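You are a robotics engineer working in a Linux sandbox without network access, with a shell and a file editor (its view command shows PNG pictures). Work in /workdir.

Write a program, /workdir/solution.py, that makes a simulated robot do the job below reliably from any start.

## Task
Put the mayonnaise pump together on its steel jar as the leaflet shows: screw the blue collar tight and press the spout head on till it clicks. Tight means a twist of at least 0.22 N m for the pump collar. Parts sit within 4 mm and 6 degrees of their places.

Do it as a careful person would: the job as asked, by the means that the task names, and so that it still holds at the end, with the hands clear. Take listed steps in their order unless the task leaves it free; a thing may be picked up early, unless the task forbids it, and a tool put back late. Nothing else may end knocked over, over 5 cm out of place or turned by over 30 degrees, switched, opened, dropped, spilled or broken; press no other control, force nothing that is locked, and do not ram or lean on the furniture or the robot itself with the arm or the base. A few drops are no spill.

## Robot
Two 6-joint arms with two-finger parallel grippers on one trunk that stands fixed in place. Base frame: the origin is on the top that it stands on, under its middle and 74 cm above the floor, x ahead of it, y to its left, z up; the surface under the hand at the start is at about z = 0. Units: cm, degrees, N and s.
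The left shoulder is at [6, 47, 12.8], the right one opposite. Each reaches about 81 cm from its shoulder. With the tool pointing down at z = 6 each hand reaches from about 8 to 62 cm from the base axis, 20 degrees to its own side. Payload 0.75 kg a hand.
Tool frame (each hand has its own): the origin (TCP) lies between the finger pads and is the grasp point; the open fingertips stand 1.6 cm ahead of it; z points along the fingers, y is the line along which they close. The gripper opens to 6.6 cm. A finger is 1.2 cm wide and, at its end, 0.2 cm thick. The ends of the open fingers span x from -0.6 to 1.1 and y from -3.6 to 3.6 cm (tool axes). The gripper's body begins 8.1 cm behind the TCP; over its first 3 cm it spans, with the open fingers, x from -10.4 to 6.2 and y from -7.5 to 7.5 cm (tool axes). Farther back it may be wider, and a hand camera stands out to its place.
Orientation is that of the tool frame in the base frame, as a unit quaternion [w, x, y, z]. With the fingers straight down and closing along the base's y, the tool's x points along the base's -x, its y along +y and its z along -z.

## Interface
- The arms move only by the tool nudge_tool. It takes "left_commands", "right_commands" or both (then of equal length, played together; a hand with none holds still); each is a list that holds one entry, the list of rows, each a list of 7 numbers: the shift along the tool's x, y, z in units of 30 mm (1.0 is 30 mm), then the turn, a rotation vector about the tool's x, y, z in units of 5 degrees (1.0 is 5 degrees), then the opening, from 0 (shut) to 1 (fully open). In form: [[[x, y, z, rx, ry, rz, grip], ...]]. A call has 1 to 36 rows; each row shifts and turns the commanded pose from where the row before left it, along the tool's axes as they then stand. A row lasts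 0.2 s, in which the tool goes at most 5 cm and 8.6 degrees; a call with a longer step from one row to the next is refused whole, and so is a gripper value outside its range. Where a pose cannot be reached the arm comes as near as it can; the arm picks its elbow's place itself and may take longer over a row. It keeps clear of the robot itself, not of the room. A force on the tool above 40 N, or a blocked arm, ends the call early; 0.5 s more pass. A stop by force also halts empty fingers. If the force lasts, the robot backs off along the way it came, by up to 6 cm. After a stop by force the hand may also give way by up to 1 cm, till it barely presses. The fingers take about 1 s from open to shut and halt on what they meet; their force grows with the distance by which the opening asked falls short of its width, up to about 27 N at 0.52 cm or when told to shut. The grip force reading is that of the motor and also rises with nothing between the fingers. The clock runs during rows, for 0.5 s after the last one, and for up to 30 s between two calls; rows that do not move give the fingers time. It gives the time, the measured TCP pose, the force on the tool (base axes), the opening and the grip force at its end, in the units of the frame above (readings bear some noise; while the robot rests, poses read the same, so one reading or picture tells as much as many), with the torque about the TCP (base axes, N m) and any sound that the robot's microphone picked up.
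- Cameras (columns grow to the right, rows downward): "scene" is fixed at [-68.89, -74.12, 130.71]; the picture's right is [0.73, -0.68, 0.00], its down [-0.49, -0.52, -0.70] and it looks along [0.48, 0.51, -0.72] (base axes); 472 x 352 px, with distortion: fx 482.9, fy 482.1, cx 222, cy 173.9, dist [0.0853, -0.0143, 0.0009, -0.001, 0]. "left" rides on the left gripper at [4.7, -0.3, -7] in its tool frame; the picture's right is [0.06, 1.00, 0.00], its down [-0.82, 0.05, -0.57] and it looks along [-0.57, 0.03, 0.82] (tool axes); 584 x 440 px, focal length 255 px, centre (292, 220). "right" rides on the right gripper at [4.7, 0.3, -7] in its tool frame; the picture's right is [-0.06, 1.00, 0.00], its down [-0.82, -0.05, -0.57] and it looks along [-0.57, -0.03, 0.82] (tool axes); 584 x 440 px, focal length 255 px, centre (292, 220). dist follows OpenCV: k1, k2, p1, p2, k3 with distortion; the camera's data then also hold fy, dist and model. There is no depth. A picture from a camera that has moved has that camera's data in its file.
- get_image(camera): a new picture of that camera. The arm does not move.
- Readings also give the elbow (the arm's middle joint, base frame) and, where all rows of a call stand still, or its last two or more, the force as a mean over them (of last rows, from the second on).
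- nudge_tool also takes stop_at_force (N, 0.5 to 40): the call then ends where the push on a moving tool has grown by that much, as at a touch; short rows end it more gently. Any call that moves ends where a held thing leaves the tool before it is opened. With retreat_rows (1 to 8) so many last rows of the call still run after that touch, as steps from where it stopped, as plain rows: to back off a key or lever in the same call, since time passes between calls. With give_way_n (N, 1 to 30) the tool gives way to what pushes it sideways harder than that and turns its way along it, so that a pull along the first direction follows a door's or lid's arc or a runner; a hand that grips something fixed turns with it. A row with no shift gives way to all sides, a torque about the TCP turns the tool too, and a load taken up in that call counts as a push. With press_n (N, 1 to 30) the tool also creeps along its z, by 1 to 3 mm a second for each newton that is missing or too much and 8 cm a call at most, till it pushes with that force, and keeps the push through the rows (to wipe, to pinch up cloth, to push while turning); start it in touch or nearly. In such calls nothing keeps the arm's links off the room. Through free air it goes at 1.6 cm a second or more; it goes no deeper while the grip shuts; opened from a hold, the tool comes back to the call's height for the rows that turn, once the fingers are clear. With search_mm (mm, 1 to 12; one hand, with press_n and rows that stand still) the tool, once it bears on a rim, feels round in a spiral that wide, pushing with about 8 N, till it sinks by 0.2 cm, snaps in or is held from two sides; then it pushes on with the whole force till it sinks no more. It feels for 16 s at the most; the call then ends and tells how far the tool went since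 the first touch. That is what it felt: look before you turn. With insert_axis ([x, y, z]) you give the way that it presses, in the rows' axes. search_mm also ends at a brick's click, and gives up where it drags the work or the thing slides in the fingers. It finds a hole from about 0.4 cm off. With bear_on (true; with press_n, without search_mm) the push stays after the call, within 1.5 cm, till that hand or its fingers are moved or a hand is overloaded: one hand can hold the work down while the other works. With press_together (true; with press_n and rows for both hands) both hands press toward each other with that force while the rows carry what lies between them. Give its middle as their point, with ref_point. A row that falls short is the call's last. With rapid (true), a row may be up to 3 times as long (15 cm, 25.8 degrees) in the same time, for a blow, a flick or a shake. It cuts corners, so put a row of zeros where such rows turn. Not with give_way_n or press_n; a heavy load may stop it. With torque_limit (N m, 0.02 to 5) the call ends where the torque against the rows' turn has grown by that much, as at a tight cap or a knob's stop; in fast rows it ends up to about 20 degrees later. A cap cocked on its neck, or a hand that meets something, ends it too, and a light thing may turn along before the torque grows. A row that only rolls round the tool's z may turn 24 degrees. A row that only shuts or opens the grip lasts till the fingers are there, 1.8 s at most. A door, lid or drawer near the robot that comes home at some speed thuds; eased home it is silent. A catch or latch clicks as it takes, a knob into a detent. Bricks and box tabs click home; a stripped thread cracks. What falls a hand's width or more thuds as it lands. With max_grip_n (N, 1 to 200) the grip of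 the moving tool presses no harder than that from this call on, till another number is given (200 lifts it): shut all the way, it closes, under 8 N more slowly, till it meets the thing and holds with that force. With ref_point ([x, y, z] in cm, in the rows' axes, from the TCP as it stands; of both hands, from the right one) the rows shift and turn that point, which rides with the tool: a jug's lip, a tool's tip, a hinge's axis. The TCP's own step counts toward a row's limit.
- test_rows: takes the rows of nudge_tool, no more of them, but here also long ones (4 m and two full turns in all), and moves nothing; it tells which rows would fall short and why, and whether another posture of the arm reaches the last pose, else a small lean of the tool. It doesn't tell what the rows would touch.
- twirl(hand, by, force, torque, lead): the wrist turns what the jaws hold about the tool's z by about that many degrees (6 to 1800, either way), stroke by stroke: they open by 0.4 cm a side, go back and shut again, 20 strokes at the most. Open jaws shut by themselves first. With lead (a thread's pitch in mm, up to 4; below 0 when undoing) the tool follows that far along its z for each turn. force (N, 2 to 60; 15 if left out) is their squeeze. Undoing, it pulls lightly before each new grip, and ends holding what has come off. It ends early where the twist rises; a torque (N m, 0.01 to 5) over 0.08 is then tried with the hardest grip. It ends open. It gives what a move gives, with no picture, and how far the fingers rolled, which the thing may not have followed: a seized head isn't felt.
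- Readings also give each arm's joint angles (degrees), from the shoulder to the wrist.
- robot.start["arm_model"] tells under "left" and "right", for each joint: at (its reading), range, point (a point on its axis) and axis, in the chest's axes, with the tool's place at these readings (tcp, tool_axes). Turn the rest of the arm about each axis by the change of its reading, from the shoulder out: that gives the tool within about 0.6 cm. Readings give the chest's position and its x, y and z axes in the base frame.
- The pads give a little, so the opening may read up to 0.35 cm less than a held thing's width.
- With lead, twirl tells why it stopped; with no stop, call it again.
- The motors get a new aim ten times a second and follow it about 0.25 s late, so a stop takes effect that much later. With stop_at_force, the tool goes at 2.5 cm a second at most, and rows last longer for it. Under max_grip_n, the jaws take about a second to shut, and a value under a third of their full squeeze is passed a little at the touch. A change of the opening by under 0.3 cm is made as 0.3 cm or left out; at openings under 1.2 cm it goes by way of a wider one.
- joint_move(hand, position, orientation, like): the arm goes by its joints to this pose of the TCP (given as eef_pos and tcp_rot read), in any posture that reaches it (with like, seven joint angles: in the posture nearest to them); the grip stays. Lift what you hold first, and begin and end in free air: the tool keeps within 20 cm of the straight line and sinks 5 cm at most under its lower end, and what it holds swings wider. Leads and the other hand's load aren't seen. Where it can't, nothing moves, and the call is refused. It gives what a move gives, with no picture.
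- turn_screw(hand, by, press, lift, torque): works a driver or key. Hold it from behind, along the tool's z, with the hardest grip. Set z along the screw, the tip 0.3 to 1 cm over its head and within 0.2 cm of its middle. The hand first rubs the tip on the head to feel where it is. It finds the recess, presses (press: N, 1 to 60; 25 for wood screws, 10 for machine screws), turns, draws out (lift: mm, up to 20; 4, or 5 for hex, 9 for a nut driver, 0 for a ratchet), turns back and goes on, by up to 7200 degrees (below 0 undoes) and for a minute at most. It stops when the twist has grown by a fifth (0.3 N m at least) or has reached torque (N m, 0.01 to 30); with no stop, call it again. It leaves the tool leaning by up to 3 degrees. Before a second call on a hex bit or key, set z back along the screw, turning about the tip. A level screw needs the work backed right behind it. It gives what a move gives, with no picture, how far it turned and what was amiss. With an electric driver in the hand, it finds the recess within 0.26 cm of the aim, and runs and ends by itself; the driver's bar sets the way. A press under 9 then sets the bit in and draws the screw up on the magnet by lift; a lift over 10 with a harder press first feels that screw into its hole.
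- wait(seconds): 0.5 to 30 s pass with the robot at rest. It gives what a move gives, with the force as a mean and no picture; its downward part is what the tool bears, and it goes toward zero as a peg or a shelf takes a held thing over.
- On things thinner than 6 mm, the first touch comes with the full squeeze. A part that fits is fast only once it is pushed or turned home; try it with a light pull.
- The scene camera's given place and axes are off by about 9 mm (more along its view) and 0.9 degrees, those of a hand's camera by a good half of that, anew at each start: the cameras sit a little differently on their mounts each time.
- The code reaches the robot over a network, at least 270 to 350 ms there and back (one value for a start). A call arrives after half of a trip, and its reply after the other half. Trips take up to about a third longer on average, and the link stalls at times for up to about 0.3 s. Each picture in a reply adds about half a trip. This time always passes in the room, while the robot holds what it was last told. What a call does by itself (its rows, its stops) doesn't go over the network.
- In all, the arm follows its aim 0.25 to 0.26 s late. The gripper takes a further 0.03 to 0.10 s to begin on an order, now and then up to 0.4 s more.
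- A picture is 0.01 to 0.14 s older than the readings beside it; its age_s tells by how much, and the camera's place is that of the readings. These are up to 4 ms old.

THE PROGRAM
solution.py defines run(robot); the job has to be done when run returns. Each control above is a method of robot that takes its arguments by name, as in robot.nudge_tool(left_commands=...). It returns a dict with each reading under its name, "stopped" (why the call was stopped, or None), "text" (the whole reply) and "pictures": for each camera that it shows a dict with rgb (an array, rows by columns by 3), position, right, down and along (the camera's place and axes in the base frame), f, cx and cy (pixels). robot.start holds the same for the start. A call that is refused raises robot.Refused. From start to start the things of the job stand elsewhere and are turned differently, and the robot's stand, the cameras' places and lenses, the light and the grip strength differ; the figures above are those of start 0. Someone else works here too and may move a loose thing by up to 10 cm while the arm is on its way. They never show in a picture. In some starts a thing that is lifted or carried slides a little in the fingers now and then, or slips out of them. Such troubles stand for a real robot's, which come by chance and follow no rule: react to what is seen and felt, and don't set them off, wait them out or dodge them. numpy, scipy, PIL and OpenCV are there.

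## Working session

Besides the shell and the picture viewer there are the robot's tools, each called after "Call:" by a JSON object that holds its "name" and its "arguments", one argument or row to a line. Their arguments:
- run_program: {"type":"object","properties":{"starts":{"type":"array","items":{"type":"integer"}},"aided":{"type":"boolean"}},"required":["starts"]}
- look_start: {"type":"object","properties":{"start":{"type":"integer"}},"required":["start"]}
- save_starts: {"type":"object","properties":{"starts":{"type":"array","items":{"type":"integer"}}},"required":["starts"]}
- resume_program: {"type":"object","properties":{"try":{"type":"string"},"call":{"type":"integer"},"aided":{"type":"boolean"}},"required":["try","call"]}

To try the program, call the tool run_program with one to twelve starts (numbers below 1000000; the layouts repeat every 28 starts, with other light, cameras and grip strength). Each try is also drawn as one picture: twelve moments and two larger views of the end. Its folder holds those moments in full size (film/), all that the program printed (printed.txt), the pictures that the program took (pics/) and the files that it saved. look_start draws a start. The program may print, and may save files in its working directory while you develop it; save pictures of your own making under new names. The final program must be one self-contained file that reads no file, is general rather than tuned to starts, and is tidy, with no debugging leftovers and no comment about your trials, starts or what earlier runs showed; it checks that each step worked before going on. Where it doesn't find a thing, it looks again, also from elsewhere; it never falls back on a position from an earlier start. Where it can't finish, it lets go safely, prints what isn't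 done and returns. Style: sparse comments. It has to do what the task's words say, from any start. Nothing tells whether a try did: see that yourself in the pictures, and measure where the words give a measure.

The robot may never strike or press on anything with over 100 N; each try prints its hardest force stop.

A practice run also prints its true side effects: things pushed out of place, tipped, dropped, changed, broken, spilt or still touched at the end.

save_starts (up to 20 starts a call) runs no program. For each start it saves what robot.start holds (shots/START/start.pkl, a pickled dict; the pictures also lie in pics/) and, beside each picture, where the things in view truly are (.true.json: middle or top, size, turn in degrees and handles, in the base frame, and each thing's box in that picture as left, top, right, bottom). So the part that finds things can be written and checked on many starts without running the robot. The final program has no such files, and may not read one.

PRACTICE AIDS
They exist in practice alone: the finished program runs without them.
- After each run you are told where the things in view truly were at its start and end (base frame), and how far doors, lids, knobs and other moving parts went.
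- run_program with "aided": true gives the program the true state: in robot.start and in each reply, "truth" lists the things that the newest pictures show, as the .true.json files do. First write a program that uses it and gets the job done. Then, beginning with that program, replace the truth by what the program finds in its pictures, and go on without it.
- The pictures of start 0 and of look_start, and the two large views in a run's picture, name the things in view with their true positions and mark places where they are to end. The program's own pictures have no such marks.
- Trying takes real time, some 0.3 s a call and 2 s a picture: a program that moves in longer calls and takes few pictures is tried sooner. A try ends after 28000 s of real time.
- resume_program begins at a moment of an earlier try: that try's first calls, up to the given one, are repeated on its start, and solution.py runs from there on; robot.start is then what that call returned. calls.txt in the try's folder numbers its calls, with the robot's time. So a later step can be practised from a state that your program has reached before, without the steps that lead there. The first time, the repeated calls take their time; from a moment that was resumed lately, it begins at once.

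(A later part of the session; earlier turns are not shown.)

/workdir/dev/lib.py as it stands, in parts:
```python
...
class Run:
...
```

```bash
cd /workdir; cat src/p4_shapes.py src/p5_sight.py
```

```text
# ---------------------------------------------------------------- shapes

class Solid:
    """An upright prism with rounded corners; with a wall it is a tube."""

    def __init__(self, radius, low, high, half=None, wall=np.inf, at=(0, 0)):
        self.radius, self.low, self.high, self.wall = radius, low, high, wall
        self.core = np.zeros(2) if half is None else np.array(half) - radius
        self.at = np.array(at, float)

    def level_distance(self, points):
        d = abs(points[..., :2] - self.at) - self.core
        return norm(np.maximum(d, 0)) + np.minimum(d.max(-1), 0) - self.radius

    def distance(self, points):
        d = np.stack([self.level_distance(points),
                      np.maximum(self.low - points[..., 2], points[..., 2] - self.high)], -1)
        return norm(np.maximum(d, 0)) + np.minimum(d.max(-1), 0)

    def hides(self, eye, points, grow):
        ray = eye - points
        rise = np.where(abs(ray[:, 2]) < 1e-6, 1e-6, ray[:, 2])
        ends = np.sort((np.array([[self.low - grow], [self.high + grow]]) - points[:, 2]) / rise, 0).clip(0, 1)
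        nearest = ((self.at - points[:, :2]) * ray[:, :2]).sum(1) / ((ray[:, :2] ** 2).sum(1) + 1e-9)
        steps = np.r_[np.linspace(ends[0], ends[1], 5 if self.core.any() else 2), [nearest.clip(*ends)]]
        d = self.level_distance(points + steps[..., None] * ray)
        return (ends[1] > ends[0]) & (d.min(0) < grow) & (d.max(0) > -self.wall - grow)

    def skin(self):
        """A coarse net of points on the prism's sides."""
        a, b = self.core + self.radius
        ring = [(x, y) for x in np.linspace(-a, a, 3 + int(a)) for y in np.linspace(-b, b, 3 + int(b))
                if abs(x) == a or abs(y) == b]
        ring = np.array(ring) + self.at
        ring -= unit(ring - self.at) * self.level_distance(ring)[:, None]
        return np.array([(x, y, z) for x, y in ring for z in np.linspace(self.low, self.high, 2 + int((self.high - self.low) / 2))])

    def loop(self, z, inset=0.0):
        """Points round the prism at a height, each with its outward direction and its tangent."""
        r, gap = self.radius - inset, 0.5 if self.core.any() else 0.1 + 0.06 * self.radius
        n = max(3, round(np.pi / 2 * r / gap))
        rows = []
        for k, corner in enumerate(self.core * [[1, 1], [-1, 1], [-1, -1], [1, -1]]):
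            turn, reach = rot_z(90 * k), self.core[1 - k % 2]
            side = int(2 * reach / gap)
            for along in (np.arange(side) + 0.5) * 2 * reach / max(side, 1):
                rows.append([*(corner - along * turn[:2, 1]), 0, *turn[:, 0]])
            rows += [[*corner, 0, *rot_z(90 * (k + (i + 0.5) / n))[:, 0]] for i in range(n)]
        rows = np.array(rows)
        out = rows[:, 3:]
        return np.c_[rows[:, :3] + r * out + [*self.at, z], out, np.cross(EZ, out)]


# An edge gives, for an eye in the thing's own frame, rows of point, outward direction and tangent.

def rim(solid, z, inset=0.0):
    """A ring on a top face; it shows where the eye is well above it."""
    rows = solid.loop(z, inset)
    return lambda eye: rows[unit(eye - rows[:, :3])[:, 2] > 0.3]


def seam(solid, z, up):
    """A line round the side wall, crossed upward (up = 1) or downward (up = -1)."""
    rows = solid.loop(z)
    crossed = np.c_[rows[:, :3], 0.3 * rows[:, 3:6] + up * EZ, rows[:, 6:]]
    return lambda eye: crossed[(unit(eye - rows[:, :3]) * rows[:, 3:6]).sum(1) > 0.35]


def contour(solid, z, up, inset=0.0):
    """The part of a top (up = 1) or bottom (up = -1) rim that stands against the background."""
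    rows = solid.loop(z, inset)

    def edge(eye):
        ray = unit(eye - rows[:, :3])
        front, face = (ray * rows[:, 3:6]).sum(1), up * ray[:, 2]
        return (rows + np.r_[0, 0, 0, 0, 0, up, 0, 0, 0])[(front < -0.03) & (face > 0) | (front > 0) & (face < 0)
                                                          if up > 0 else front * face < 0]
    return edge


def crease(solid, z, side, inset=0.0):
    """The part of a top rim whose outer (side = 1) or inner (side = -1) wall faces the eye."""
    rows = solid.loop(z, inset)
    return lambda eye: rows[side * (unit(eye - rows[:, :3]) * rows[:, 3:6]).sum(1) > 0.04]


def flanks(start, end, radius, gap=0.3):
    start, end = np.array(start, float), np.array(end, float)
    axis = unit(end - start)
    line = np.linspace(start, end, max(2, round(norm(end - start) / gap)))

    def edge(eye):
        to_eye = eye - start - axis * ((eye - start) @ axis)
        if norm(to_eye) < 1.3 * radius:
            return np.zeros((0, 9))
        cos = radius / norm(to_eye)
        outs = [cos * unit(to_eye) + s * np.sqrt(1 - cos ** 2) * np.cross(axis, unit(to_eye)) for s in (1, -1)]
        return np.concatenate([np.c_[line + radius * out, np.tile(np.r_[out, axis], (len(line), 1))] for out in outs])
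    return edge


def globe(centre, radius):
    def edge(eye):
        cos = radius / norm(eye - centre)
        turn = swing(EZ, unit(eye - centre))
        ring = Solid(radius, 0, 0).loop(0)
        out = (np.sqrt(1 - cos ** 2) * ring[:, 3:6] + cos * EZ) @ turn.T
        return np.c_[centre + radius * out, out, ring[:, 6:] @ turn.T]
    return edge


def line(start, end, out, count):
    rows = np.c_[np.linspace(start, end, count), np.tile(np.r_[out, unit(np.subtract(end, start))], (count, 1))]
    return lambda eye: rows


# The colour change that an edge shows when it is crossed outward; ANY is a change of any kind.
ANY = (0, 0, 0)
TO_LIGHT, TO_DARK = (1 / 3, 1 / 3, 1 / 3), (-1 / 3, -1 / 3, -1 / 3)
TO_GREEN, FROM_GREEN = (-0.5, 1, -0.5), (0.5, -1, 0.5)
TO_BLUE, FROM_BLUE = (-0.5, -0.5, 1), (0.5, 0.5, -1)


class Thing(Frame):
    """A frame at the middle of a thing's foot, with the thing's solids and edges."""

    def __init__(self, belief, name, solids, edges, symmetry=0):
        super().__init__(belief)
        self.name, self.solids, self.edges, self.symmetry = name, solids, edges, symmetry
        self.known = False
        self.height = max(solid.high for solid in solids)

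    def reset(self, parent, local, sigma):
        super().reset(parent, local, sigma)
        self.known = True

    def point(self, z):
        return apply(self.pose, [0, 0, z])

    def distance(self, points):
        own = apply(inverse(self.pose), points)
        return np.min([solid.distance(own) for solid in self.solids], 0)

    def skin(self):
        return np.concatenate([solid.skin() for solid in self.solids])


def catalogue(belief):
    """The things of the job, by name: their solids, their edges and the turn after which they look alike."""
    board = Solid(0.83, 0, 0.8, half=(10.5, 10))
    stand, sleeve = Solid(0.83, 0, 0.8, half=(6, 6.5)), Solid(2.05, 0.8, 5.3, wall=0.33, at=(3, 3))
    jar = Solid(1.35, 0, 10.3, half=(5.5, 5.5), wall=0.15)
    plug, plate = Solid(1.1, 0, 0.8, half=(5.2, 5.2)), Solid(1.37, 0.8, 1.16, half=(5.82, 5.82))
    neck = Solid(2.0, 1.16, 3.4, wall=0.42)
    tip, body, flange = Solid(0.55, 0, 2.7), Solid(1.5, 2.7, 10.4, wall=0.22), Solid(1.9, 10.4, 11.4, wall=0.6)
    coil = Solid(1.06, 0, 5.0, wall=0.1)
    piston, stem = Solid(1.15, 0, 1.3), Solid(0.6, 1.3, 6.0)
    collar = Solid(2.52, 0, 2.25, wall=1.85)
    cap, spout = Solid(1.5, 0, 1.85), Solid(0.33, 1.27, 1.93, half=(0.33, 4), at=(0, -4))
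    shapes = {
        "board": ([board], [(contour(board, 0.8, 1), FROM_GREEN), (contour(board, 0, -1), FROM_GREEN)], 180),
        "stand": ([stand, sleeve], [(contour(stand, 0.8, 1), FROM_GREEN), (contour(stand, 0, -1), FROM_GREEN)], 180),
        "jar": ([jar], [(rim(jar, 10.3, 0.17), TO_LIGHT)], 90),
        "lid": ([plug, plate, neck], [(contour(plate, 1.16, 1), ANY), (rim(neck, 3.4, 0.35), ANY)], 90),
        "barrel": ([tip, body, flange],
                   [(crease(flange, 11.25, -1, 0.66), TO_LIGHT), (rim(flange, 11.4), ANY),
                    (flanks((0, 0, 3), (0, 0, 10.2), 1.5), ANY), (flanks((0, 0, 0.1), (0, 0, 1.5), 0.55), ANY)], 0),
        "ball": ([Solid(0.6, 0.2, 1.4)], [(globe(np.array([0, 0, 0.8]), 0.8), ANY)], 0),
        "spring": ([coil], [(flanks((0, 0, 0.1), (0, 0, 4.9), 1.08), ANY), (contour(coil, 4.93, 1), ANY),
                            (contour(coil, 0.1, -1), ANY), (crease(coil, 4.9, -1, 0.14), ANY)], 0),
        "plunger": ([piston, stem],
                    [(flanks((0, 0, 1.6), (0, 0, 5.7), 0.6), ANY), (rim(stem, 6.0, 0.27), TO_LIGHT),
                     (contour(piston, 1.3, 1), ANY), (contour(piston, 0.15, -1), ANY),
                     (seam(piston, 0.55, -1), TO_LIGHT), (seam(piston, 0.8, 1), TO_LIGHT)], 0),
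        "collar": ([collar], [(contour(collar, 2.15, 1, 0.03), FROM_BLUE), (contour(collar, 0.07, -1), FROM_BLUE),
                              (flanks((0, 0, 0.2), (0, 0, 2), 2.53), FROM_BLUE)], 0),
        "head": ([cap, spout],
                 [(contour(cap, 1.83, 1), ANY), (contour(cap, 0.02, -1), ANY), (rim(cap, 2.05, 0.26), ANY),
                  (flanks((0, 0, 0.2), (0, 0, 1.6), 1.51), ANY), (flanks((0, -1.9, 1.6), (0, -7, 1.6), 0.47, 0.2), ANY)], 360),
    }
    return {name: Thing(belief, name, *shape) for name, shape in shapes.items()}


def trunk(belief):
    """The robot's own fixed parts: the pedestals, and the post that leans back from the middle one."""
    pedestals = [Solid(5.5, 0, 9)] + [Solid(8, 0, 18, at=(6, y)) for y in (47, -47)]
    parts = Thing(belief, "pedestals", pedestals, []), Thing(belief, "post", [Solid(3.2, 0, 45)], [])
    for part, place in zip(parts, (pose(), pose([0, 0, 7], rot_y(-25.5)))):
        part.reset(None, place, np.zeros(6))
    return list(parts)


class Hand(Thing):
    """The gripper, in the tool frame, with its camera."""

    FINGER_LINES = [((1.01, -0.07, 1.3), (1.45, 1.04, -1.0), (1, 0.5, 0.3), 16),
                    ((0.8, 0, 1.53), (0.15, -0.03, 1.46), (0, 0, 1), 8),
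                    ((-0.1, -0.03, 1.3), (-2.04, 0.51, -4.0), (-1, -0.3, 0), 20),
                    ((0.65, 0.46, -2.4), (0.87, 0.59, -3.6), (-1, 0, 0), 6)]
    FINGER_SHADOW = [(1.0, -0.05, 1.55), (1.45, 1.04, -1.0), (1.8, 1.9, -2.8), (3.05, 1.3, -4.9), (3.05, 6, -4.9),
                     (-3, 9, -7), (-2.9, 0.74, -6.4), (0, -0.05, 1.55)]

    def __init__(self, belief, side, tool):
        super().__init__(belief, side + " hand", [Solid(1, 0, 1)], [])
        self.reset(tool, np.eye(4), np.zeros(6))
        s = 1 if side == "left" else -1
        along = unit(np.array([-0.5726, 0.0339 * s, 0.8191]))
        right = unit(np.array([0.0591 * s, 0.9983, 0.0]))
        mount = pose([4.7, -0.3 * s, -7.0], np.c_[right, np.cross(along, right), along])
        self.camera = Frame(belief, tool, mount, spread(0.4, 0.4, 0.35, 0.45))
        self.open_to(6.6)

    def open_to(self, opening):
        self.solids = [Solid(0.5, -13, -8.1, half=(2.8, 7.5)), Solid(0.5, -13, -7.6, half=(8.3, 2.4), at=(-2.1, 0)),
                       Solid(1, -24, -13, half=(3.8, 3.8))]
        self.edges, self.shadows = [], []
        for s in (1, -1):
            mirror, gap = np.array([1, s, 1]), np.array([0, opening / 2, 0])
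            self.edges += [(line((a + gap) * mirror, (b + gap) * mirror, out * mirror, n), TO_LIGHT)
                           for a, b, out, n in self.FINGER_LINES]
            self.shadows.append((self.FINGER_SHADOW + gap) * mirror)
            self.solids += [Solid(0.1, low, high, half=(wide, thick), at=(x, s * (opening / 2 + thick)))
                            for low, high, x, wide, thick in
                            ((0.2, 1.55, 0.35, 0.8, 0.28), (-2.5, 0.2, 0.1, 1.5, 0.8), (-8.1, -2.5, 0.1, 2.7, 1.5))]


# ---------------------------------------------------------------- sight

def response(change, tints):
    """How well colour changes (..., 3) match the changes that the edges should show."""
    return np.where(tints.any(-1), (change * tints).sum(-1), norm(change) / np.sqrt(3))


# Edge points: place in the camera's axes, pixel, normal, colour change, pixel shift per twist, edge's number.
Samples = namedtuple("Samples", "seen pixels normal tints moves edge")


class View:
    """One picture of a hand camera, against which the things' edges are fitted."""

    SCATTER, EDGE_BIAS, SHIFT_BIAS = 0.6, 0.4, 0.2

    def __init__(self, picture, hand, things):
        self.hand, self.camera, self.things = hand, hand.camera, things
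        self.belief = hand.belief
        self.focal, self.centre = picture["f"], np.array([picture["cx"], picture["cy"]]) - 0.5
        self.rgb = cv2.GaussianBlur(np.asarray(picture["rgb"], np.float32), (0, 0), 0.7)
        soft = cv2.GaussianBlur(self.rgb, (0, 0), 1.4)
        self.slope = np.stack(np.gradient(soft, axis=(1, 0)), 2)
        self.size = np.array(self.rgb.shape[1::-1])
        self.free = np.ones(self.rgb.shape[:2], np.uint8)

    def mask_fingers(self):
        shadow = np.zeros_like(self.free)
        for outline in self.hand.shadows:
            pixels = self.pixels(apply(inverse(self.camera.value), outline))
            cv2.fillPoly(shadow, [np.round(pixels).astype(np.int32)], 1)
        self.free = 1 - cv2.dilate(shadow, np.ones((7, 7), np.uint8))

    def pixels(self, seen):
        return seen[..., :2] / np.maximum(seen[..., 2:], 0.2) * self.focal + self.centre

    def project(self, points):
        return self.pixels(apply(inverse(self.camera.pose), points))

    def cells(self, pixels):
        """Whole pixel coordinates, and which of them show the room."""
        cell = np.round(pixels).astype(int)
        u, v = cell[..., 0].clip(3, self.size[0] - 4), cell[..., 1].clip(3, self.size[1] - 4)
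        return u, v, (u == cell[..., 0]) & (v == cell[..., 1]) & (self.free[v, u] > 0)

    def colours(self, pixels):
        pixels = pixels.astype(np.float32)
        return cv2.remap(self.rgb, pixels[..., 0], pixels[..., 1], cv2.INTER_LINEAR, borderMode=cv2.BORDER_REPLICATE)

    def rings(self, thing, z, radii):
        """The brightness round circles about a thing's axis, one row a circle."""
        circle = np.array([rot_z(turn)[:, 0] for turn in range(0, 360, 6)])
        points = radii[:, None, None] * circle + z * EZ
        return self.colours(self.project(apply(thing.pose, points))).mean(-1)

    def shows(self, points, owner=None):
        """Which points of the room are in the picture and not covered."""
        seen = apply(inverse(self.camera.pose), points)
        clear = self.cells(self.pixels(seen))[2] & (seen[:, 2] > 1)
        for thing in self.things():
            if thing is not self.hand and clear.any():
                to_own = inverse(thing.pose)
                own, eye = apply(to_own, points[clear]), apply(to_own, self.camera.at)
                grow = -0.05 if thing is owner else 0.04
                clear[clear] = ~np.any([solid.hides(eye, own, grow) for solid in thing.solids], 0)
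        return clear

    def samples(self, thing, placed=None, which=slice(None)):
        """The thing's edge points that show; for a trial pose, all of them."""
        relative = inverse(self.camera.pose) @ (thing.pose if placed is None else placed)
        eye = inverse(relative)[:3, 3]
        parts = [(edge(eye), (*tint, k)) for k, (edge, tint) in enumerate(thing.edges[which])]
        rows = np.concatenate([np.c_[part, np.tile(tags, (len(part), 1))] for part, tags in parts])
        if placed is None:
            lifted = rows[:, :3] + 0.08 * unit(eye - rows[:, :3]) + 0.04 * rows[:, 3:6]
            rows = rows[self.shows(apply(thing.pose, lifted), thing)]
        seen = apply(relative, rows[:, :3])
        depth = np.maximum(seen[:, 2], 0.2)[:, None, None]
        shift = self.focal / depth * (relative[:2, :3] - seen[:, :2, None] / depth * relative[2, :3])
        normal = unit(np.einsum("nij,nj->ni", shift, rows[:, 6:9]))[:, ::-1] * [1, -1]
        normal *= np.sign(np.einsum("ni,nij,nj->n", normal, shift, rows[:, 3:6]) + 1e-9)[:, None]
        moves = np.concatenate([np.cross(rows[:, None, :3], shift), shift], 2)
        return Samples(seen, self.pixels(seen), normal, rows[:, 9:12], moves, rows[:, 12])

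    def rate(self, pixels, normal, tints):
        """For each of many placings of the edge points, the share that lies on fitting edges."""
        u, v, free = self.cells(pixels)
        slope = self.slope[v, u]
        across = slope[..., 0, :] * normal[:, :1] + slope[..., 1, :] * normal[:, 1:]
        along = slope[..., 1, :] * normal[:, :1] - slope[..., 0, :] * normal[:, 1:]
        across, along = response(across, tints), abs(response(along, tints))
        return (free * (across - along) / (abs(across) + along + 3)).mean(-1)

    def nearest_edges(self, pixels, normal, tints, reach):
        """For each point, the way along its normal to the best edge, and whether there is one."""
        steps = np.arange(-reach - 1, reach + 1.1, 0.5)
        comb = pixels[:, None] + steps[:, None] * normal[:, None]
        aside = (normal[:, ::-1] * [1, -1])[:, None]
        left, middle, right = (self.colours(comb + k * aside) for k in (-1, 0, 1))
        profile = (left + middle + right) / 3
        strength = response(profile[:, 2:] - profile[:, :-2], tints[:, None])
        askew = abs(response((right - left)[:, 2:-2] / 2, tints[:, None]))
        before, peak, after = strength[:, :-2], strength[:, 1:-1], strength[:, 2:]
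        good = (peak >= before) & (peak > after) & (peak > 2.5) & (askew < 0.6 * peak)
        steps = steps[2:-2]
        k = np.argmax(good * np.sqrt(abs(peak)) * np.exp(-(steps / reach) ** 2), 1)
        before, peak, after, good = (a[np.arange(len(k)), k] for a in (before, peak, after, good))
        return steps[k] + 0.25 * (before - after) / np.minimum(before - 2 * peak + after, -1e-6), good

    def coarse(self, samples, doubt):
        """The twist within the doubt that best lays the edge points on the picture's edges."""
        _, pixels, normal, tints, moves, _ = (a[::2] for a in samples)
        if len(pixels) < 6:
            return np.zeros(6)
        sizes, axes = np.linalg.eigh(doubt)
        root = axes * np.sqrt(sizes.clip(0))
        effect = np.einsum("ni,nij->nj", normal, moves) @ root
        sizes, axes = np.linalg.eigh(effect.T @ effect / len(effect))
        counts = np.minimum(2.5 * np.sqrt(sizes[-3:].clip(0)), (3, 22, 22)).astype(int)
        grid = np.stack(np.meshgrid(*(np.arange(-n, n + 1) * 3 / (n + 0.5) for n in counts)), -1).reshape(-1, 3)
        grid = grid[norm(grid) < 3.3]
        twists = grid @ (root @ axes[:, -3:]).T
        rates = np.concatenate([self.rate(pixels + np.einsum("nij,mj->mni", moves, some), normal, tints)
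                                for some in np.array_split(twists, 1 + len(twists) // 1000)])
        return twists[np.argmax(rates - 0.008 * norm(grid) ** 2)]

    def fit(self, thing, reaches=(4, 3, 2, 2), sweep=True, which=slice(None)):
        """Corrects the belief by the thing's edges. Returns the share and the number of them that agree."""
        saved = self.belief.save()
        cov, jac = saved[1], thing.against(self.camera)
        doubt = jac @ cov @ jac.T
        error = np.zeros(len(cov))
        if sweep:
            twist = self.coarse(self.samples(thing, which=which), doubt)
            error = cov @ jac.T @ np.linalg.solve(doubt + 1e-9 * np.eye(6), twist)
        flaw = np.diag(spread(0.1, 0.1, 0.012, 0.02) ** 2)
        for reach in reaches:
            self.belief.restore(saved, error)
            _, pixels, normal, tints, moves, edge = self.samples(thing, which=which)
            if len(pixels) < 10:
                self.belief.restore(saved)
                return 0.0, 0
            way, good = self.nearest_edges(pixels, normal, tints, reach)
            effect, jac = np.einsum("ni,nij->nj", normal, moves), thing.against(self.camera)
            doubt, start, left = jac @ cov @ jac.T, jac @ error, way
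            biases = np.c_[self.EDGE_BIAS * (edge[:, None] == np.unique(edge)), self.SHIFT_BIAS * normal]
            for scale in (reach / 2, reach / 3, reach / 4):
                weight = good / (1 + (left / scale) ** 2) / self.SCATTER ** 2
                blame = np.linalg.solve(np.eye(biases.shape[1]) + (biases.T * weight) @ biases, biases.T * weight)
                weighted = effect.T * weight - (effect.T * weight) @ biases @ blame
                info = weighted @ effect
                gain = np.linalg.inv(np.eye(6) + info @ (doubt + flaw))
                pull = gain @ weighted @ (way + effect @ start)
                left = way - effect @ ((doubt + flaw) @ pull - start)
                left -= (biases @ blame @ left).clip(-0.6, 0.6)
            error = cov @ jac.T @ pull
        self.belief.restore(saved, error)
        cov = cov - cov @ jac.T @ gain @ info @ jac @ cov
        self.belief.cov = (cov + cov.T) / 2
        agree = good & (abs(left) < 0.9)
        surprise = pull @ doubt @ pull
        return agree.mean() * min(1, 40 / (surprise + 1e-9)), int(agree.sum())

    def candidates(self, thing, around, radius, turns, count=4):
        """The likeliest upright poses of a thing within a radius of a pose."""
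        step = max(0.15, 2.6 * norm(around[:3, 3] + thing.height * EZ - self.camera.at) / self.focal)
        patch = np.stack(np.meshgrid(*[np.arange(-3, 3, step) + step / 2] * 2, [0]), -1).reshape(-1, 3)
        patches = np.arange(-(radius // 6 + 1), radius // 6 + 2) * 6
        found = []
        for middle in (np.array([x, y, 0]) for x in patches for y in patches if np.hypot(x, y) < radius + 4):
            for turn in turns:
                placed = pose(around[:3, 3] + middle, rot_z(turn) @ around[:3, :3])
                seen, _, normal, tints, *_ = self.samples(thing, placed)
                some = slice(None, None, 1 + len(seen) // 60)
                pixels = self.pixels(seen[some] + (patch @ self.camera.pose[:3, :3])[:, None])
                rates = self.rate(pixels, normal[some], tints[some]) - (norm(patch + middle) > radius)
                found.append((rates.max(), shifted(placed, patch[rates.argmax()])))
        best = []
        for _, placed in sorted(found, key=lambda entry: -entry[0]):
            if len(best) < count and all(norm((placed - other)[:3, 3]) > 0.8 or
                                         abs(wrap(yaw_of(placed) - yaw_of(other))) > 8 for other in best):
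                best.append(placed)
        return best
```

```bash
cd /workdir; cat dev/hooks.py dev/full.py dev/mk.sh dev/res.py dev/lib.py dev/sh.py; ls runs | tail -15
```

```text
# ======== dev hooks
import pickle,time,traceback,os
np.set_printoptions(precision=2,suppress=True,linewidth=200)
class DEV:
    looks=[];calls=[];n=0;cell=None;lines=[];marks=[]
def say(*a,loud=True):
    s=' '.join(('%.2f'%x if isinstance(x,(float,np.floating)) else str(x)) for x in a)
    s='[%d] '%DEV.n+s;DEV.lines.append(s)
    if loud: print(s)
def state_of(cell):
    fr=cell.belief.frames
    return dict(values=[f.value for f in fr],cov=cell.belief.cov.astype(np.float64),parents=[fr.index(f.parent) if getattr(f,'parent',None) else None for f in fr],
        known=[getattr(f,'known',None) for f in fr],q=[a.motors.q for a in cell.arms],opening=[a.motors.opening for a in cell.arms],held=[a.held.name if a.held else None for a in cell.arms],
        aim=[a.motors.aim for a in cell.arms],bias=[a.motors.bias for a in cell.arms],grip=[a.motors.grip for a in cell.arms],n=DEV.n,extra={k:v for k,v in cell.__dict__.items() if isinstance(v,(int,float,bool,str,set,np.ndarray)) or v is None}|dict(done=list(getattr(cell,'done',[]))))
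def set_state(cell,s):
    fr=cell.belief.frames
    for a,q,o,h,aim,b,g in zip(cell.arms,s['q'],s['opening'],s['held'],s['aim'],s['bias'],s['grip']):
        a.motors.q=a.tool.q=q;a.motors.opening=o;a.hand.open_to(o);a.held=cell.things.get(h);a.motors.aim=aim;a.motors.bias=b;a.motors.grip=g
    for f,v,p,k in zip(fr,s['values'],s['parents'],s['known']):
        f.value=v
        if isinstance(f,Tool): f.refresh()
        else: f.parent=None if p is None else fr[p]
        if k is not None: f.known=k
    n=len(s['cov']);cell.belief.cov[:n,:n]=s['cov'];cell.__dict__.update(s['extra']);cell.done=list(getattr(cell,'done',[]))
class Spy:
    def __init__(s,r): s.r=r;s.start=r.start;s.Refused=r.Refused
    def __getattr__(s,k):
        f=getattr(s.r,k)
        def g(**kw):
            r=f(**kw);DEV.n+=1
            if k=='get_image':
                p=r['pictures'][kw['camera']]
                DEV.looks.append(dict(n=DEV.n,side=kw['camera'],png=cv2.imencode('.png',np.asarray(p['rgb']),[cv2.IMWRITE_PNG_COMPRESSION,1])[1] if DEV.keep else None,pic={a:b for a,b in p.items() if a!='rgb'},before=state_of(DEV.cell),truth=r.get('truth'),fits=[]))
            else:
                DEV.calls.append((DEV.n,k,{a:b for a,b in kw.items() if 'commands' not in a},{a:b for a,b in r.items() if a!='pictures'},[a.motors.aim for a in DEV.cell.arms]))
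                if r.get('stopped'): say('STOPPED',r['stopped'],loud=False)
                if r.get('heard'): say('SOUND',r['heard'],loud=False)
            return r
        return g
DEV.keep=False
_fit=View.fit
def fit(self,thing,*a,**k):
    r=_fit(self,thing,*a,**k)
    if DEV.looks: DEV.looks[-1]['fits'].append((thing.name,round(float(r[0]),2),r[1]))
    return r
View.fit=fit
_get=Spy.__getattr__
def _after():
    if DEV.looks and 'after' not in DEV.looks[-1]:
        l=DEV.looks[-1];l['after']=state_of(DEV.cell);say('look',l['side'],' '.join('%s %.2f/%d'%f for f in l['fits']),loud=False)
def _g(s,k):
    _after();return _get(s,k)
Spy.__getattr__=_g
def mark(name):
    _after();DEV.marks.append((name,state_of(DEV.cell)));say('==',name,'t=%.0f'%DEV.cell.reply['clock'],loud=False)
def dev_run(robot,body,cls=None,resume=None):
    DEV.looks=[];DEV.calls=[];DEV.n=0;DEV.lines=[];DEV.marks=[]
    if resume:
        robot.start={**resume['start'],**robot.start}
    cell=DEV.cell=(cls or Cell)(Spy(robot))
    if resume: set_state(cell,resume['state']);cell.note(robot.start);DEV.n=resume['state']['n']
    try: body(cell)
    except Trouble as e: say('TROUBLE',e)
    except Exception: say(traceback.format_exc()[-500:])
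    mark('end')
    pickle.dump(dict(start={k:v for k,v in robot.start.items() if k!='pictures'},looks=DEV.looks,calls=DEV.calls,marks=DEV.marks),open('log.pkl','wb'))
    open('log.txt','w').write('\n'.join(DEV.lines)+'\n')
def where(t): return '%s %s yaw %.1f lean %.1f'%(t.name,t.at,yaw_of(t.pose),lean_of(t.pose))
def _wrap(cls,name,before=None,after=None):
    f=getattr(cls,name)
    def g(s,*a,**k):
        if before: before(s,*a,**k)
        r=f(s,*a,**k)
        if after: _after();after(s,r,*a,**k)
        return r
    setattr(cls,name,g)
def _rel(c,step):
    rel=inverse(c.things[step.base].pose)@c.things[step.name].pose
    return '%s lean %.1f yaw %.1f'%(rel[:3,3],lean_of(rel),wrap(yaw_of(rel),90))
_wrap(Job,'fit',lambda c,step:mark('%s %d'%(step.name,sum(m[0].startswith(step.name) for m in DEV.marks))))
_wrap(Job,'screw',lambda c,step:mark('screw %d'%sum(m[0].startswith('screw') for m in DEV.marks)))
_wrap(Job,'find',lambda c,t,*a,**k:say('find',t.name,loud=False),lambda c,r,t,*a,**k:say('found',where(t),loud=len(DEV.marks)>0))
_wrap(Job,'choose_grasp',None,lambda c,r,step:say('grasp',r[0].side,'az %.0f tilt %.0f'%(bearing(c.things[step.name].pose@r[1]),180-lean_of(r[1])),where(c.things[step.name]),loud=False))
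_wrap(Job,'line_up',None,lambda c,r,arm,step,*a:say('lined',_rel(c,step),'in hand',apply(arm.held.value,[0,0,step.grip]),arm.held.value[:3,2],loud=False))
for n in ('lower','press'): _wrap(Job,n,None,lambda c,r,arm,step,g:say('lowered',step.name,r,_rel(c,step),'F',arm.motors.force,loud=not r))
_wrap(Job,'turn_collar',None,lambda c,r,arm:say('stroke',r,'q5 %.0f tq %.2f'%(arm.motors.q[5],arm.motors.torque[2]),_rel(c,STEPS[5]),where(c.lid),loud=False))
_wrap(Job,'inspect',None,lambda c,r,arm,step:say('inspected',step.name,_rel(c,step),loud=False))
_wrap(Job,'screw',None,lambda c,r,step:say('screwed',_rel(c,step),loud=False))
_wrap(View,"rings",None,lambda v,r,t,z,radii:say('rings',z,'%.1f %.2f'%(np.median(r),abs(np.diff(r)).mean()),loud=False))
_init=Setback.__init__
def _si(s,why): _init(s,why);_after();say('SETBACK',why,loud=False)
Setback.__init__=_si
def body(c):
    try:
        try: c.assemble()
        except (Trouble,c.robot.Refused) as e: say('TROUBLE',e)
        c.clear_off()
        if c.left_to_do(): say('NOT DONE',c.left_to_do())
    finally:
        _after();c.robot.r.get_image(camera='scene')
def run(robot): dev_run(robot,body,Job)
#!/bin/bash
cd /workdir; cat src/p*.py dev/hooks.py "$@" > solution.py; python3 -c "import ast;ast.parse(open('solution.py').read())"
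from lib import *
import base64,zlib
R=Run(sys.argv[1]);st=dict(R.marks)[sys.argv[2]]
open('/workdir/tmp/resume.py','w').write('import base64,zlib\nRESUME=pickle.loads(zlib.decompress(base64.b64decode(%r)))\n'%base64.b64encode(zlib.compress(pickle.dumps(dict(start=R.start,state=st)))))
print(R.dir,'call',st['n'])
import glob,pickle,sys,time
exec(''.join(open(f).read() for f in sorted(glob.glob('/workdir/src/p*.py'))))
np.set_printoptions(precision=2,suppress=True,linewidth=200)
def overlay(view,things,S=2,rgb=None):
    im=cv2.resize((255*((view.rgb if rgb is None else rgb)/255)**.7).astype(np.uint8),None,fx=S,fy=S,interpolation=cv2.INTER_CUBIC)
    cs,_=cv2.findContours(cv2.resize(view.free,None,fx=S,fy=S),cv2.RETR_LIST,cv2.CHAIN_APPROX_SIMPLE);cv2.drawContours(im,cs,-1,(90,90,0))
    for t in things:
        if not t.known: continue
        fr=view.free
        if t is view.hand: view.free=np.ones_like(fr)
        _,px,n,ti,*_=view.samples(t);view.free=fr
        if not len(px): continue
        w,g=view.nearest_edges(px,n,ti,2)
        for p,ok in zip(px,g&(abs(w)<.9)):
            cv2.circle(im,tuple(int(v) for v in np.round(((p+.5)*S-.5)*8)),6,(0,255,255) if ok else (255,0,0),-1,cv2.LINE_AA,3)
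    return im
def tile(ims,out='/workdir/tmp/m.png',cols=None):
    cols=cols or len(ims);h=max(i.shape[0] for i in ims)
    rows=[np.hstack([np.pad(i,((0,h-i.shape[0]),(0,2),(0,0))) for i in ims[k:k+cols]]) for k in range(0,len(ims),cols)]
    w=max(r.shape[1] for r in rows)
    cv2.imwrite(out,np.vstack([np.pad(r,((0,2),(0,w-r.shape[1]),(0,0))) for r in rows])[...,::-1])
exec(open('/workdir/dev/hooks.py').read())
class FakeRobot:
    Refused=Exception
    def __init__(s,start): s.start=start
class Run:
    def __init__(s,name):
        s.dir=sorted(glob.glob(f'/workdir/runs/{name}' if 'start' in name else f'/workdir/runs/{name}*'))[0];s.__dict__.update(pickle.load(open(s.dir+'/log.pkl','rb')))
        s.cell=globals().get('Job',Cell)(FakeRobot(s.start));s.by={l['n']:l for l in s.looks}
        s.files=sorted(f for f in glob.glob(s.dir+'/pics/*.png') if not f.split('/')[-1].startswith('000_') and 'scene' not in f);s.files.sort(key=lambda f:int(f.split('/')[-1].split('_')[0]))
    def rgb(s,l): return cv2.imread(s.files[len(s.files)-len(s.looks)+[x['n'] for x in s.looks].index(l['n'])])[...,::-1].copy()
    def view(s,n,when='after'):
        l=s.by[n];set_state(s.cell,l[when]);arm=s.cell.arms[l['side']=='right']
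        v=View({**l['pic'],'rgb':s.rgb(l)},arm.hand,s.cell.solid_things);v.mask_fingers();v.raw=s.rgb(l);v.arm=arm;return v
    def show(s,n,S=1.5,when='after',crop=None,dots=True):
        v=s.view(n,when);im=overlay(v,s.cell.solid_things() if dots else [],S,v.raw)
        if crop: im=im[int(crop[1]*S):int(crop[3]*S),int(crop[0]*S):int(crop[2]*S)].copy()
        cv2.putText(im,'%s %d'%(s.dir.split('_')[-1],n),(5,18),0,.6,(255,0,255),2);return im
def zoom(R,n,name,z=None,half=3.2,size=360,dots=True,when='after'):
    v=R.view(n,when);t=R.cell.things[name];p=apply(inverse(v.camera.pose),t.point(t.height/2 if z is None else z));px=v.pixels(p);h=half*v.focal/p[2]
    S=size/(2*h);M=np.array([[S,0,size/2-S*px[0]],[0,S,size/2-S*px[1]]])
    im=cv2.warpAffine((255*(v.raw/255)**.7).astype(np.uint8),M,(size,size),flags=cv2.INTER_CUBIC)
    if dots:
        _,q,nn,ti,*_=v.samples(t)
        if len(q):
            w,g=v.nearest_edges(q,nn,ti,2)
            for a,ok in zip(q@M[:,:2].T+M[:,2],g&(abs(w)<.9)): cv2.circle(im,tuple(int(x) for x in np.round(a*8)),9,(0,255,255) if ok else (255,0,0),-1,cv2.LINE_AA,3)
    cv2.putText(im,'%s %d'%(R.dir.split('/')[-1].replace('_start',':'),n),(5,16),0,.5,(255,0,255),1);return im
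TN=dict(jar='pump jar',lid='pump lid',barrel='pump barrel',ball='valve ball',spring='pump spring',plunger='pump plunger',collar='pump collar',head='spout head',board='draining board',stand='draining stand')
def truths(R):
    "newest known truth of each thing after call n"
    ev=sorted([(c[0],c[3].get('truth')) for c in R.calls]+[(l['n'],l['truth']) for l in R.looks],key=lambda e:e[0]);out={};cur={}
    for n,t in ev:
        cur={**cur,**{x['name']:dict(x,n=n) for x in t or []}};out[n]=cur
    return out
def middle(t): return apply(t.pose,[0,-3.35,1.05] if t.name=='head' else [0,0,dict(ball=.8).get(t.name,t.height/2)])
def err(c,tr,a,b):
    if TN[a] not in tr or TN[b] not in tr: return np.full(3,np.nan)
    return middle(c.things[a])-middle(c.things[b])-(np.array(tr[TN[a]]['centre'])-tr[TN[b]]['centre'])
# sh.py RUN COLS SCALE [crop x0,y0,x1,y1|-] n...   (prefix n with r for raw, b for before)
from lib import *
R=Run(sys.argv[1]);crop=None if sys.argv[4]=='-' else [int(v) for v in sys.argv[4].split(',')]
ns=sys.argv[5:] or [str(l['n']) for l in R.looks]
tile([R.show(int(n.lstrip('rb')),float(sys.argv[3]),'before' if n[0]=='b' else 'after',crop,n[0]!='r') for n in ns],cols=int(sys.argv[2]))
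022_start49
022_start51
023_start49
024_start45
024_start49
024_start51
024_start53
024_start54
024_start55
024_start56
024_start57
024_start58
024_start59
024_start60
024_start61
```

```bash
cd /workdir; sed -n '/== screw 0/,$p' runs/024_start53/log.txt | cut -c1-200; grep -n "^29[0-9]\|^28[5-9]" runs/024_start53/calls.txt | cut -c1-250 | head -20
```

```text
[281] == screw 0 t=559
[289] look right right hand 0.90/90 stand 1.00/22 lid 1.00/45 plunger 0.95/36 collar 1.00/71
[290] STOPPED stopped in row 12 (left hand): the force on the tool passed its limit at 42 N (the readings are from after the stop) (hand on the other arm); the commanded pose is now the measured one
[291] look right right hand 0.90/90 stand 1.00/56 lid 1.00/63 plunger 0.87/33 collar 1.00/74
[303] stroke False q5 159 tq 0.11 [ 0.   -0.01  3.25] lean 0.1 yaw -8.6 lid [16.77 -3.14  9.53] yaw 100.9 lean 0.0
[306] look left left hand 0.87/87 lid 1.00/19 plunger 0.00/0 collar 0.00/0
[309] look right right hand 0.88/88 stand 1.00/26 board 0.00/0 lid 1.00/43 plunger 0.78/29 collar 0.87/58
[318] stroke False q5 160 tq 0.09 [-0.01  0.01  2.93] lean 0.0 yaw -8.6 lid [16.78 -3.17  9.53] yaw 100.8 lean 0.0
[321] look left left hand 0.87/87 lid 1.00/18 plunger 0.00/0 collar 0.00/0
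[324] look right right hand 0.83/83 stand 1.00/27 board 0.00/0 lid 0.98/45 plunger 0.92/36 collar 0.88/59
[330] stroke False q5 160 tq 0.03 [-0.02  0.01  2.66] lean 0.1 yaw -8.6 lid [16.82 -3.06  9.53] yaw 100.0 lean 0.0
[333] look left left hand 0.88/88 lid 1.00/17 plunger 0.00/0 collar 0.00/0
[336] look right right hand 0.86/84 stand 1.00/26 board 0.00/0 lid 1.00/49 plunger 0.83/34 collar 0.83/55
[340] STOPPED stopped in row 12 (right hand): the torque grew by the amount asked; the commanded pose is now the measured one
[346] stroke True q5 -16 tq 0.52 [-0.03  0.02  2.4 ] lean 0.2 yaw -8.6 lid [16.81 -3.    9.53] yaw 99.6 lean 0.0
[349] look left left hand 0.88/88 lid 0.00/0 lid 0.00/0
[351] look right right hand 0.91/91 stand 0.00/0 board 0.94/150 lid 1.00/62 plunger 0.93/40 collar 0.97/65
[351] screwed [-0.   -0.01  2.32] lean 0.1 yaw -8.6
[351] == head 0 t=730
[351] grasp left az -33 tilt 0 head [18.97 16.15  0.8 ] yaw -92.8 lean 0.0
[357] look left left hand 0.87/69 head 0.00/0 head 0.00/0
[360] SETBACK the head is not where it was
[360] == head 1 t=742
[360] find head
[363] look left left hand 0.89/71 head 0.54/25 head 0.13/12 head 0.00/0 head 0.10/4 head 0.12/13 head 0.00/0 head 0.57/26 head 0.14/6
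[366] look left left hand 0.80/65 head 0.54/26 head 0.00/0 head 0.19/4 head 0.12/8 head 0.00/0 head 0.54/26 head 0.00/0 head 0.24/12
[369] look left left hand 0.85/70 head 0.00/0 head 0.00/0 head 0.00/0 head 0.25/30 head 0.00/0 head 0.00/0 head 0.18/14 head 0.20/21
[372] TROUBLE the head was not found
[372] look left left hand 0.86/69 head 0.00/0 head 0.43/9 head 0.92/12 head 0.00/0 head 0.00/0 head 0.85/11 head 0.33/7 head 0.00/0
[376] NOT DONE ['fit the head']
[376] == end t=779
285:285 567.0 s nudge_tool
286:286 570.7 s nudge_tool
287:287 571.8 s nudge_tool
288:288 572.8 s nudge_tool
289:289 573.1 s get_image
290:290 576.6 s nudge_tool
291:291 577.0 s get_image
292:292 585.4 s nudge_tool
293:293 586.8 s nudge_tool
294:294 588.3 s nudge_tool
295:295 589.7 s nudge_tool
296:296 591.2 s nudge_tool
297:297 592.5 s nudge_tool
298:298 593.7 s nudge_tool
299:299 595.6 s nudge_tool
```

```bash
cd /workdir/dev; python3 - <<'E'
from lib import *
R=Run('024_start53')
for c in R.calls:
    if 278<=c[0]<=293 or 350<=c[0]<=362:
        r=c[3];print(c[0],c[2],'L',np.array(r['left_eef_pos']),np.array(r['left_joint angles']).round(),r['left_opening'],'R',np.array(r['right_eef_pos']),np.array(r['right_joint angles']).round(),r['right_opening'])
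E
python3 sh.py 024_start53 3 0.9 - 289 306 349 357 363 366
```

```text
278 {} L [17.3  -2.82 18.26] [79. 34.  0. 48. -4. 99. -4.] 6.6 R [  3.77 -11.93  29.75] [106.  -9.   0.  91. -23.  88.  72.] 6.55
279 {} L [17.3  -2.82 18.27] [79. 34.  0. 48. -4. 99. -4.] 6.6 R [  3.77 -11.93  29.75] [106.  -9.   0.  91. -23.  88.  72.] 6.55
282 {} L [15.46  5.12 33.88] [ 79.  26.   0.  30.  -4. 126.  -4.] 6.6 R [  3.77 -11.93  29.75] [106.  -9.   0.  91. -23.  88.  72.] 6.55
283 {} L [15.35  5.1  33.92] [ 79.  26.   0.  30.  -4. 126.  -3.] 6.6 R [  3.77 -11.93  29.75] [106.  -9.   0.  90. -23.  88.  72.] 6.55
284 {} L [15.17  5.1  34.28] [ 79.  26.   0.  29.  -4. 126.  -3.] 6.6 R [  3.77 -11.93  29.75] [106.  -9.   0.  90. -23.  88.  72.] 6.55
285 {} L [15.17  5.06 34.28] [ 79.  26.   0.  29.  -4. 126.  -3.] 6.6 R [  3.77 -11.93  29.75] [106.  -9.   0.  90. -23.  88.  72.] 6.55
286 {} L [17.17  6.01 34.86] [ 76.  26.   0.  29.  -5. 126.  -3.] 6.6 R [10.46 -6.44 34.27] [ 86.  11.   0.  53.  -4. 110.  24.] 6.55
287 {} L [17.15  5.93 34.88] [ 76.  26.   0.  29.  -4. 126.  -3.] 6.6 R [10.37 -6.42 34.39] [ 86.  12.   0.  52.  -4. 111.  25.] 6.55
288 {} L [17.15  5.93 34.89] [ 76.  26.   0.  29.  -4. 126.  -3.] 6.6 R [10.37 -6.42 34.4 ] [ 86.  12.   0.  52.  -4. 111.  25.] 6.55
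290 {} L [15.58  7.   36.58] [ 78.  23.   0.  29.  -4. 127.  -2.] 6.6 R [15.73 -8.61 36.22] [ 79.   9.   0.  52.  -7. 111. -54.] 6.55
292 {} L [15.63  6.99 36.51] [ 78.  23.   0.  30.  -4. 127.  -2.] 6.6 R [15.8  -2.93 14.48] [  75.   19.    0.   80.    6.   81. -157.] 6.55
293 {} L [15.63  6.99 36.5 ] [ 78.  23.   0.  30.  -4. 127.  -2.] 6.6 R [16.1  -2.42 15.2 ] [  75.   19.    0.   79.    5.   81. -158.] 6.55
350 {} L [15.68  7.02 36.41] [ 78.  23.   0.  30.  -4. 127.  -2.] 6.6 R [15.96 -2.46 20.96] [ 75.  19.   0.  68.   5.  92. -17.] 6.44
352 {} L [15.68  7.02 36.41] [ 78.  23.   0.  30.  -4. 127.  -2.] 6.6 R [15.99 -2.49 23.69] [ 75.  19.   0.  63.   5.  97. -17.] 6.44
353 {} L [14.73  6.8  36.39] [ 79.  23.   0.  30.  -4. 127.  -2.] 6.6 R [13.69  1.15 23.21] [ 79.  26.   0.  52.   4. 100. -20.] 6.44
354 {} L [14.74  6.78 36.39] [ 79.  23.   0.  30.  -4. 127.  -2.] 6.6 R [13.66  1.18 23.18] [ 79.  26.   0.  52.   4. 100. -20.] 6.44
355 {} L [14.74  6.78 36.39] [ 79.  23.   0.  30.  -4. 127.  -2.] 6.6 R [13.65  1.2  23.17] [ 79.  26.   0.  52.   4. 100. -20.] 6.44
356 {} L [14.8   6.48 36.15] [ 79.  23.   0.  31.  -4. 126.  -2.] 6.6 R [13.46  1.24 23.12] [ 79.  27.   0.  52.   4. 100. -21.] 6.44
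358 {} L [14.79  6.47 36.16] [ 79.  23.   0.  31.  -4. 126.  -2.] 6.6 R [13.44  1.25 23.13] [ 79.  27.   0.  52.   4. 100. -21.] 6.44
359 {} L [14.78  6.48 36.17] [ 79.  23.   0.  31.  -4. 126.  -2.] 6.6 R [13.43  1.27 23.14] [ 80.  27.   0.  52.   4. 100. -21.] 6.44
360 {} L [14.7   6.45 36.19] [ 79.  23.   0.  31.  -3. 126.  -2.] 6.6 R [13.31  1.28 23.13] [ 80.  27.   0.  52.   4. 100. -21.] 6.44
361 {} L [14.7   6.42 36.18] [ 79.  22.   0.  31.  -3. 125.  -2.] 6.6 R [13.28  1.29 23.13] [ 80.  27.   0.  52.   4. 100. -21.] 6.44
362 {} L [14.67  6.44 36.29] [ 79.  23.   0.  30.  -3. 126.  -2.] 6.6 R [13.25  1.34 23.14] [ 80.  27.   0.  52.   4. 100. -21.] 6.44Traceback (most recent call last):
  File "/workdir/dev/sh.py", line 5, in <module>
    tile([R.show(int(n.lstrip('rb')),float(sys.argv[3]),'before' if n[0]=='b' else 'after',crop,n[0]!='r') for n in ns],cols=int(sys.argv[2]))
          ~~~~~~^^^^^^^^^^^^^^^^^^^^^^^^^^^^^^^^^^^^^^^^^^^^^^^^^^^^^^^^^^^^^^^^^^^^^^^^^^^^^^^^^^^^^^^^^^
  File "/workdir/dev/lib.py", line 36, in show
    v=s.view(n,when);im=overlay(v,s.cell.solid_things() if dots else [],S,v.raw)
                        ~~~~~~~^^^^^^^^^^^^^^^^^^^^^^^^^^^^^^^^^^^^^^^^^^^^^^^^^
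  File "/workdir/dev/lib.py", line 11, in overlay
    _,px,n,ti,*_=view.samples(t);view.free=fr
                 ~~~~~~~~~~~~^^^
  File "<string>", line 676, in samples
ValueError: need at least one array to concatenate
```

```bash
cd /workdir/dev; python3 - <<'E'
from lib import *
import re
R=Run('024_start53')
for c in R.calls:
    if c[0] in(282,283,284,285,286,290,353,354,355):
        r=c[3];print(c[0],'aim',c[4][0][:3,3],c[4][1][:3,3],r['stopped'],'|',r['text'][:420].replace('\n',' '));print()
print(R.calls[-3][3].keys())
E
grep -n "28[0-9]\]\|27[0-9]\]" ../runs/024_start53/log.txt | cut -c1-200
```

```text
282 aim [19.6  27.86 26.23] [  3.86 -11.78  30.04] None | clock: 563.7 left_eef_pos: [15.46, 5.12, 33.88] left_tcp_rot: [0.007, 0.643, 0.765, 0.032] left_ft_force: [1.0, -6.4, 0.6] left_torque: [0.06, 0.01, -0.06] left_opening: 6.6 left_gripper_force: 0.0 left_joint angles: [78.8, 26.3, 0.0, 29.8, -4.1, 125.6, -3.7] left_elbow: [9.61, 28.69, 37.11] left hand out of reach, approached as far as the arm can: row 10 (row 10: joint 5 at its end (1 is at the shoulder); short by 0

283 aim [19.6  27.8  26.23] [  3.86 -11.78  30.04] None | clock: 564.8 left_eef_pos: [15.35, 5.1, 33.92] left_tcp_rot: [0.007, 0.643, 0.765, 0.032] left_ft_force: [-0.3, 0.4, -5.9] left_torque: [0.06, 0.0, -0.07] left_opening: 6.6 left_gripper_force: 0.0 left_joint angles: [79.0, 26.3, 0.0, 29.7, -4.1, 125.6, -3.4] left_elbow: [9.61, 28.69, 37.11] left hand out of reach, approached as far as the arm can: row 1 (row 1: joint 5 at its end (1 is at the shoulder); short by 3.9 

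284 aim [12.96 18.82 20.47] [  3.86 -11.78  30.04] None | clock: 565.9 left_eef_pos: [15.17, 5.1, 34.28] left_tcp_rot: [0.01, 0.643, 0.766, 0.028] left_ft_force: [-2.1, 9.0, -9.8] left_torque: [0.04, -0.08, 0.06] left_opening: 6.6 left_gripper_force: 0.0 left_joint angles: [79.2, 26.4, 0.0, 28.7, -4.0, 126.0, -3.3] left_elbow: [9.51, 28.69, 36.99] left hand out of reach, approached as far as the arm can: row 1 (row 1: joint 5 at its end (1 is at the shoulder); short by 3.9 

285 aim [13.03 18.86 20.55] [  3.86 -11.78  30.04] None | clock: 567.0 left_eef_pos: [15.17, 5.06, 34.28] left_tcp_rot: [0.012, 0.643, 0.765, 0.026] left_ft_force: [-0.1, 1.8, -2.0] left_torque: [0.1, 0.02, 0.09] left_opening: 6.6 left_gripper_force: 0.0 left_joint angles: [79.2, 26.3, 0.0, 28.8, -4.0, 125.8, -3.3] left_elbow: [9.51, 28.7, 37.09] left hand out of reach, approached as far as the arm can: row 1 (row 1: joint 5 at its end (1 is at the shoulder); short by 3.8 c

286 aim [13.03 18.86 20.55] [16.31 -2.52 19.11] None | clock: 570.7 left_eef_pos: [17.17, 6.01, 34.86] left_tcp_rot: [0.016, 0.62, 0.784, 0.029] left_ft_force: [6.8, 14.1, -4.3] left_torque: [-1.18, 0.93, 0.25] left_opening: 6.6 left_gripper_force: 0.0 left_joint angles: [76.5, 25.6, 0.0, 28.7, -4.6, 126.2, -3.0] left_elbow: [10.3, 29.2, 37.3] right_eef_pos: [10.46, -6.44, 34.27] right_tcp_rot: [0.058, -0.495, 0.867, 0.026] right_ft_force: [-9.4, -18.6, -2.2] right_torqu

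290 aim [13.03 18.86 20.55] [16.36 -2.51 15.07] stopped in row 12 (left hand): the force on the tool passed its limit at 42 N (the readings are from after the stop) (hand on the other arm); the commanded pose is now the measured one | clock: 576.6 left_eef_pos: [15.58, 7.0, 36.58] left_tcp_rot: [0.025, 0.627, 0.778, 0.019] left_ft_force: [1.3, -8.4, 8.7] left_torque: [0.1, 0.12, 0.07] left_opening: 6.6 left_gripper_force: 0.1 left_joint angles: [78.2, 22.8, 0.0, 29.4, -4.4, 126.9, -2.2] left_elbow: [9.48, 30.2, 38.1] right_eef_pos: [15.73, -8.61, 36.22] right_tcp_rot: [-0.077, 0.904, -0.419, 0.041] right_ft_force: [1.7, 2.5, 3.5] right_torque: [-0

353 aim [13.03 18.86 20.55] [ 17.91 -26.21  26.24] None | clock: 733.6 left_eef_pos: [14.73, 6.8, 36.39] left_tcp_rot: [0.019, 0.638, 0.769, 0.017] left_ft_force: [-3.2, -1.0, 1.3] left_torque: [0.03, 0.09, -0.04] left_opening: 6.6 left_gripper_force: 0.3 left_joint angles: [79.1, 22.9, 0.0, 29.8, -3.6, 127.0, -2.5] left_elbow: [9.2, 30.21, 38.08] right_eef_pos: [13.69, 1.15, 23.21] right_tcp_rot: [0.004, 0.768, -0.639, -0.042] right_ft_force: [2.3, -14.9, -6.2] right_torqu

354 aim [19.77 16.53  6.72] [ 17.91 -26.21  26.24] None | clock: 734.8 left_eef_pos: [14.74, 6.78, 36.39] left_tcp_rot: [0.019, 0.638, 0.769, 0.017] left_ft_force: [-3.2, -1.4, 0.7] left_torque: [0.05, 0.08, -0.01] left_opening: 6.6 left_gripper_force: 0.2 left_joint angles: [79.1, 22.9, 0.0, 29.8, -3.6, 126.9, -2.4] left_elbow: [9.2, 30.21, 38.08] left hand out of reach, approached as far as the arm can: row 1 (row 1: joint 5 at its end (1 is at the shoulder); short by 4.0

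355 aim [19.77 16.53  6.72] [ 17.91 -26.21  26.24] None | clock: 735.8 left_eef_pos: [14.74, 6.78, 36.39] left_tcp_rot: [0.019, 0.638, 0.769, 0.017] left_ft_force: [-3.6, -0.5, 0.8] left_torque: [0.03, 0.08, -0.01] left_opening: 6.6 left_gripper_force: 0.6 left_joint angles: [79.2, 22.9, 0.0, 29.8, -3.6, 126.9, -2.4] left_elbow: [9.2, 30.21, 38.08] left hand out of reach, approached as far as the arm can: row 1 (row 1: joint 5 at its end (1 is at the shoulder); short by 4.7

dict_keys(['stopped', 'text', 'clock', 'left_eef_pos', 'left_tcp_rot', 'left_ft_force', 'left_torque', 'left_opening', 'left_gripper_force', 'left_joint angles', 'left_elbow', 'left hand out of reach, approached as far as the arm can', 'right_eef_pos', 'right_tcp_rot', 'right_ft_force', 'right_torque', 'right_opening', 'right_gripper_force', 'right_joint angles', 'right_elbow', "left joints allow a turn about the tool's z of", 'chest position', 'chest axes', 'stops so far', 'truth'])
117:[275] lowered collar True [-0.05  0.02  3.27] lean 0.4 yaw -8.6 F [-0.2  1.6  2.5]
118:[280] look left left hand 0.94/94 stand 0.97/58 board 0.00/0 lid 1.00/52 collar 0.96/65
119:[281] look right right hand 0.82/82 stand 1.00/31 lid 0.93/25 collar 1.00/55
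120:[281] inspected collar [-0.01  0.02  3.25] lean 0.1 yaw -8.6
121:[281] == screw 0 t=559
122:[289] look right right hand 0.90/90 stand 1.00/22 lid 1.00/45 plunger 0.95/36 collar 1.00/71
```

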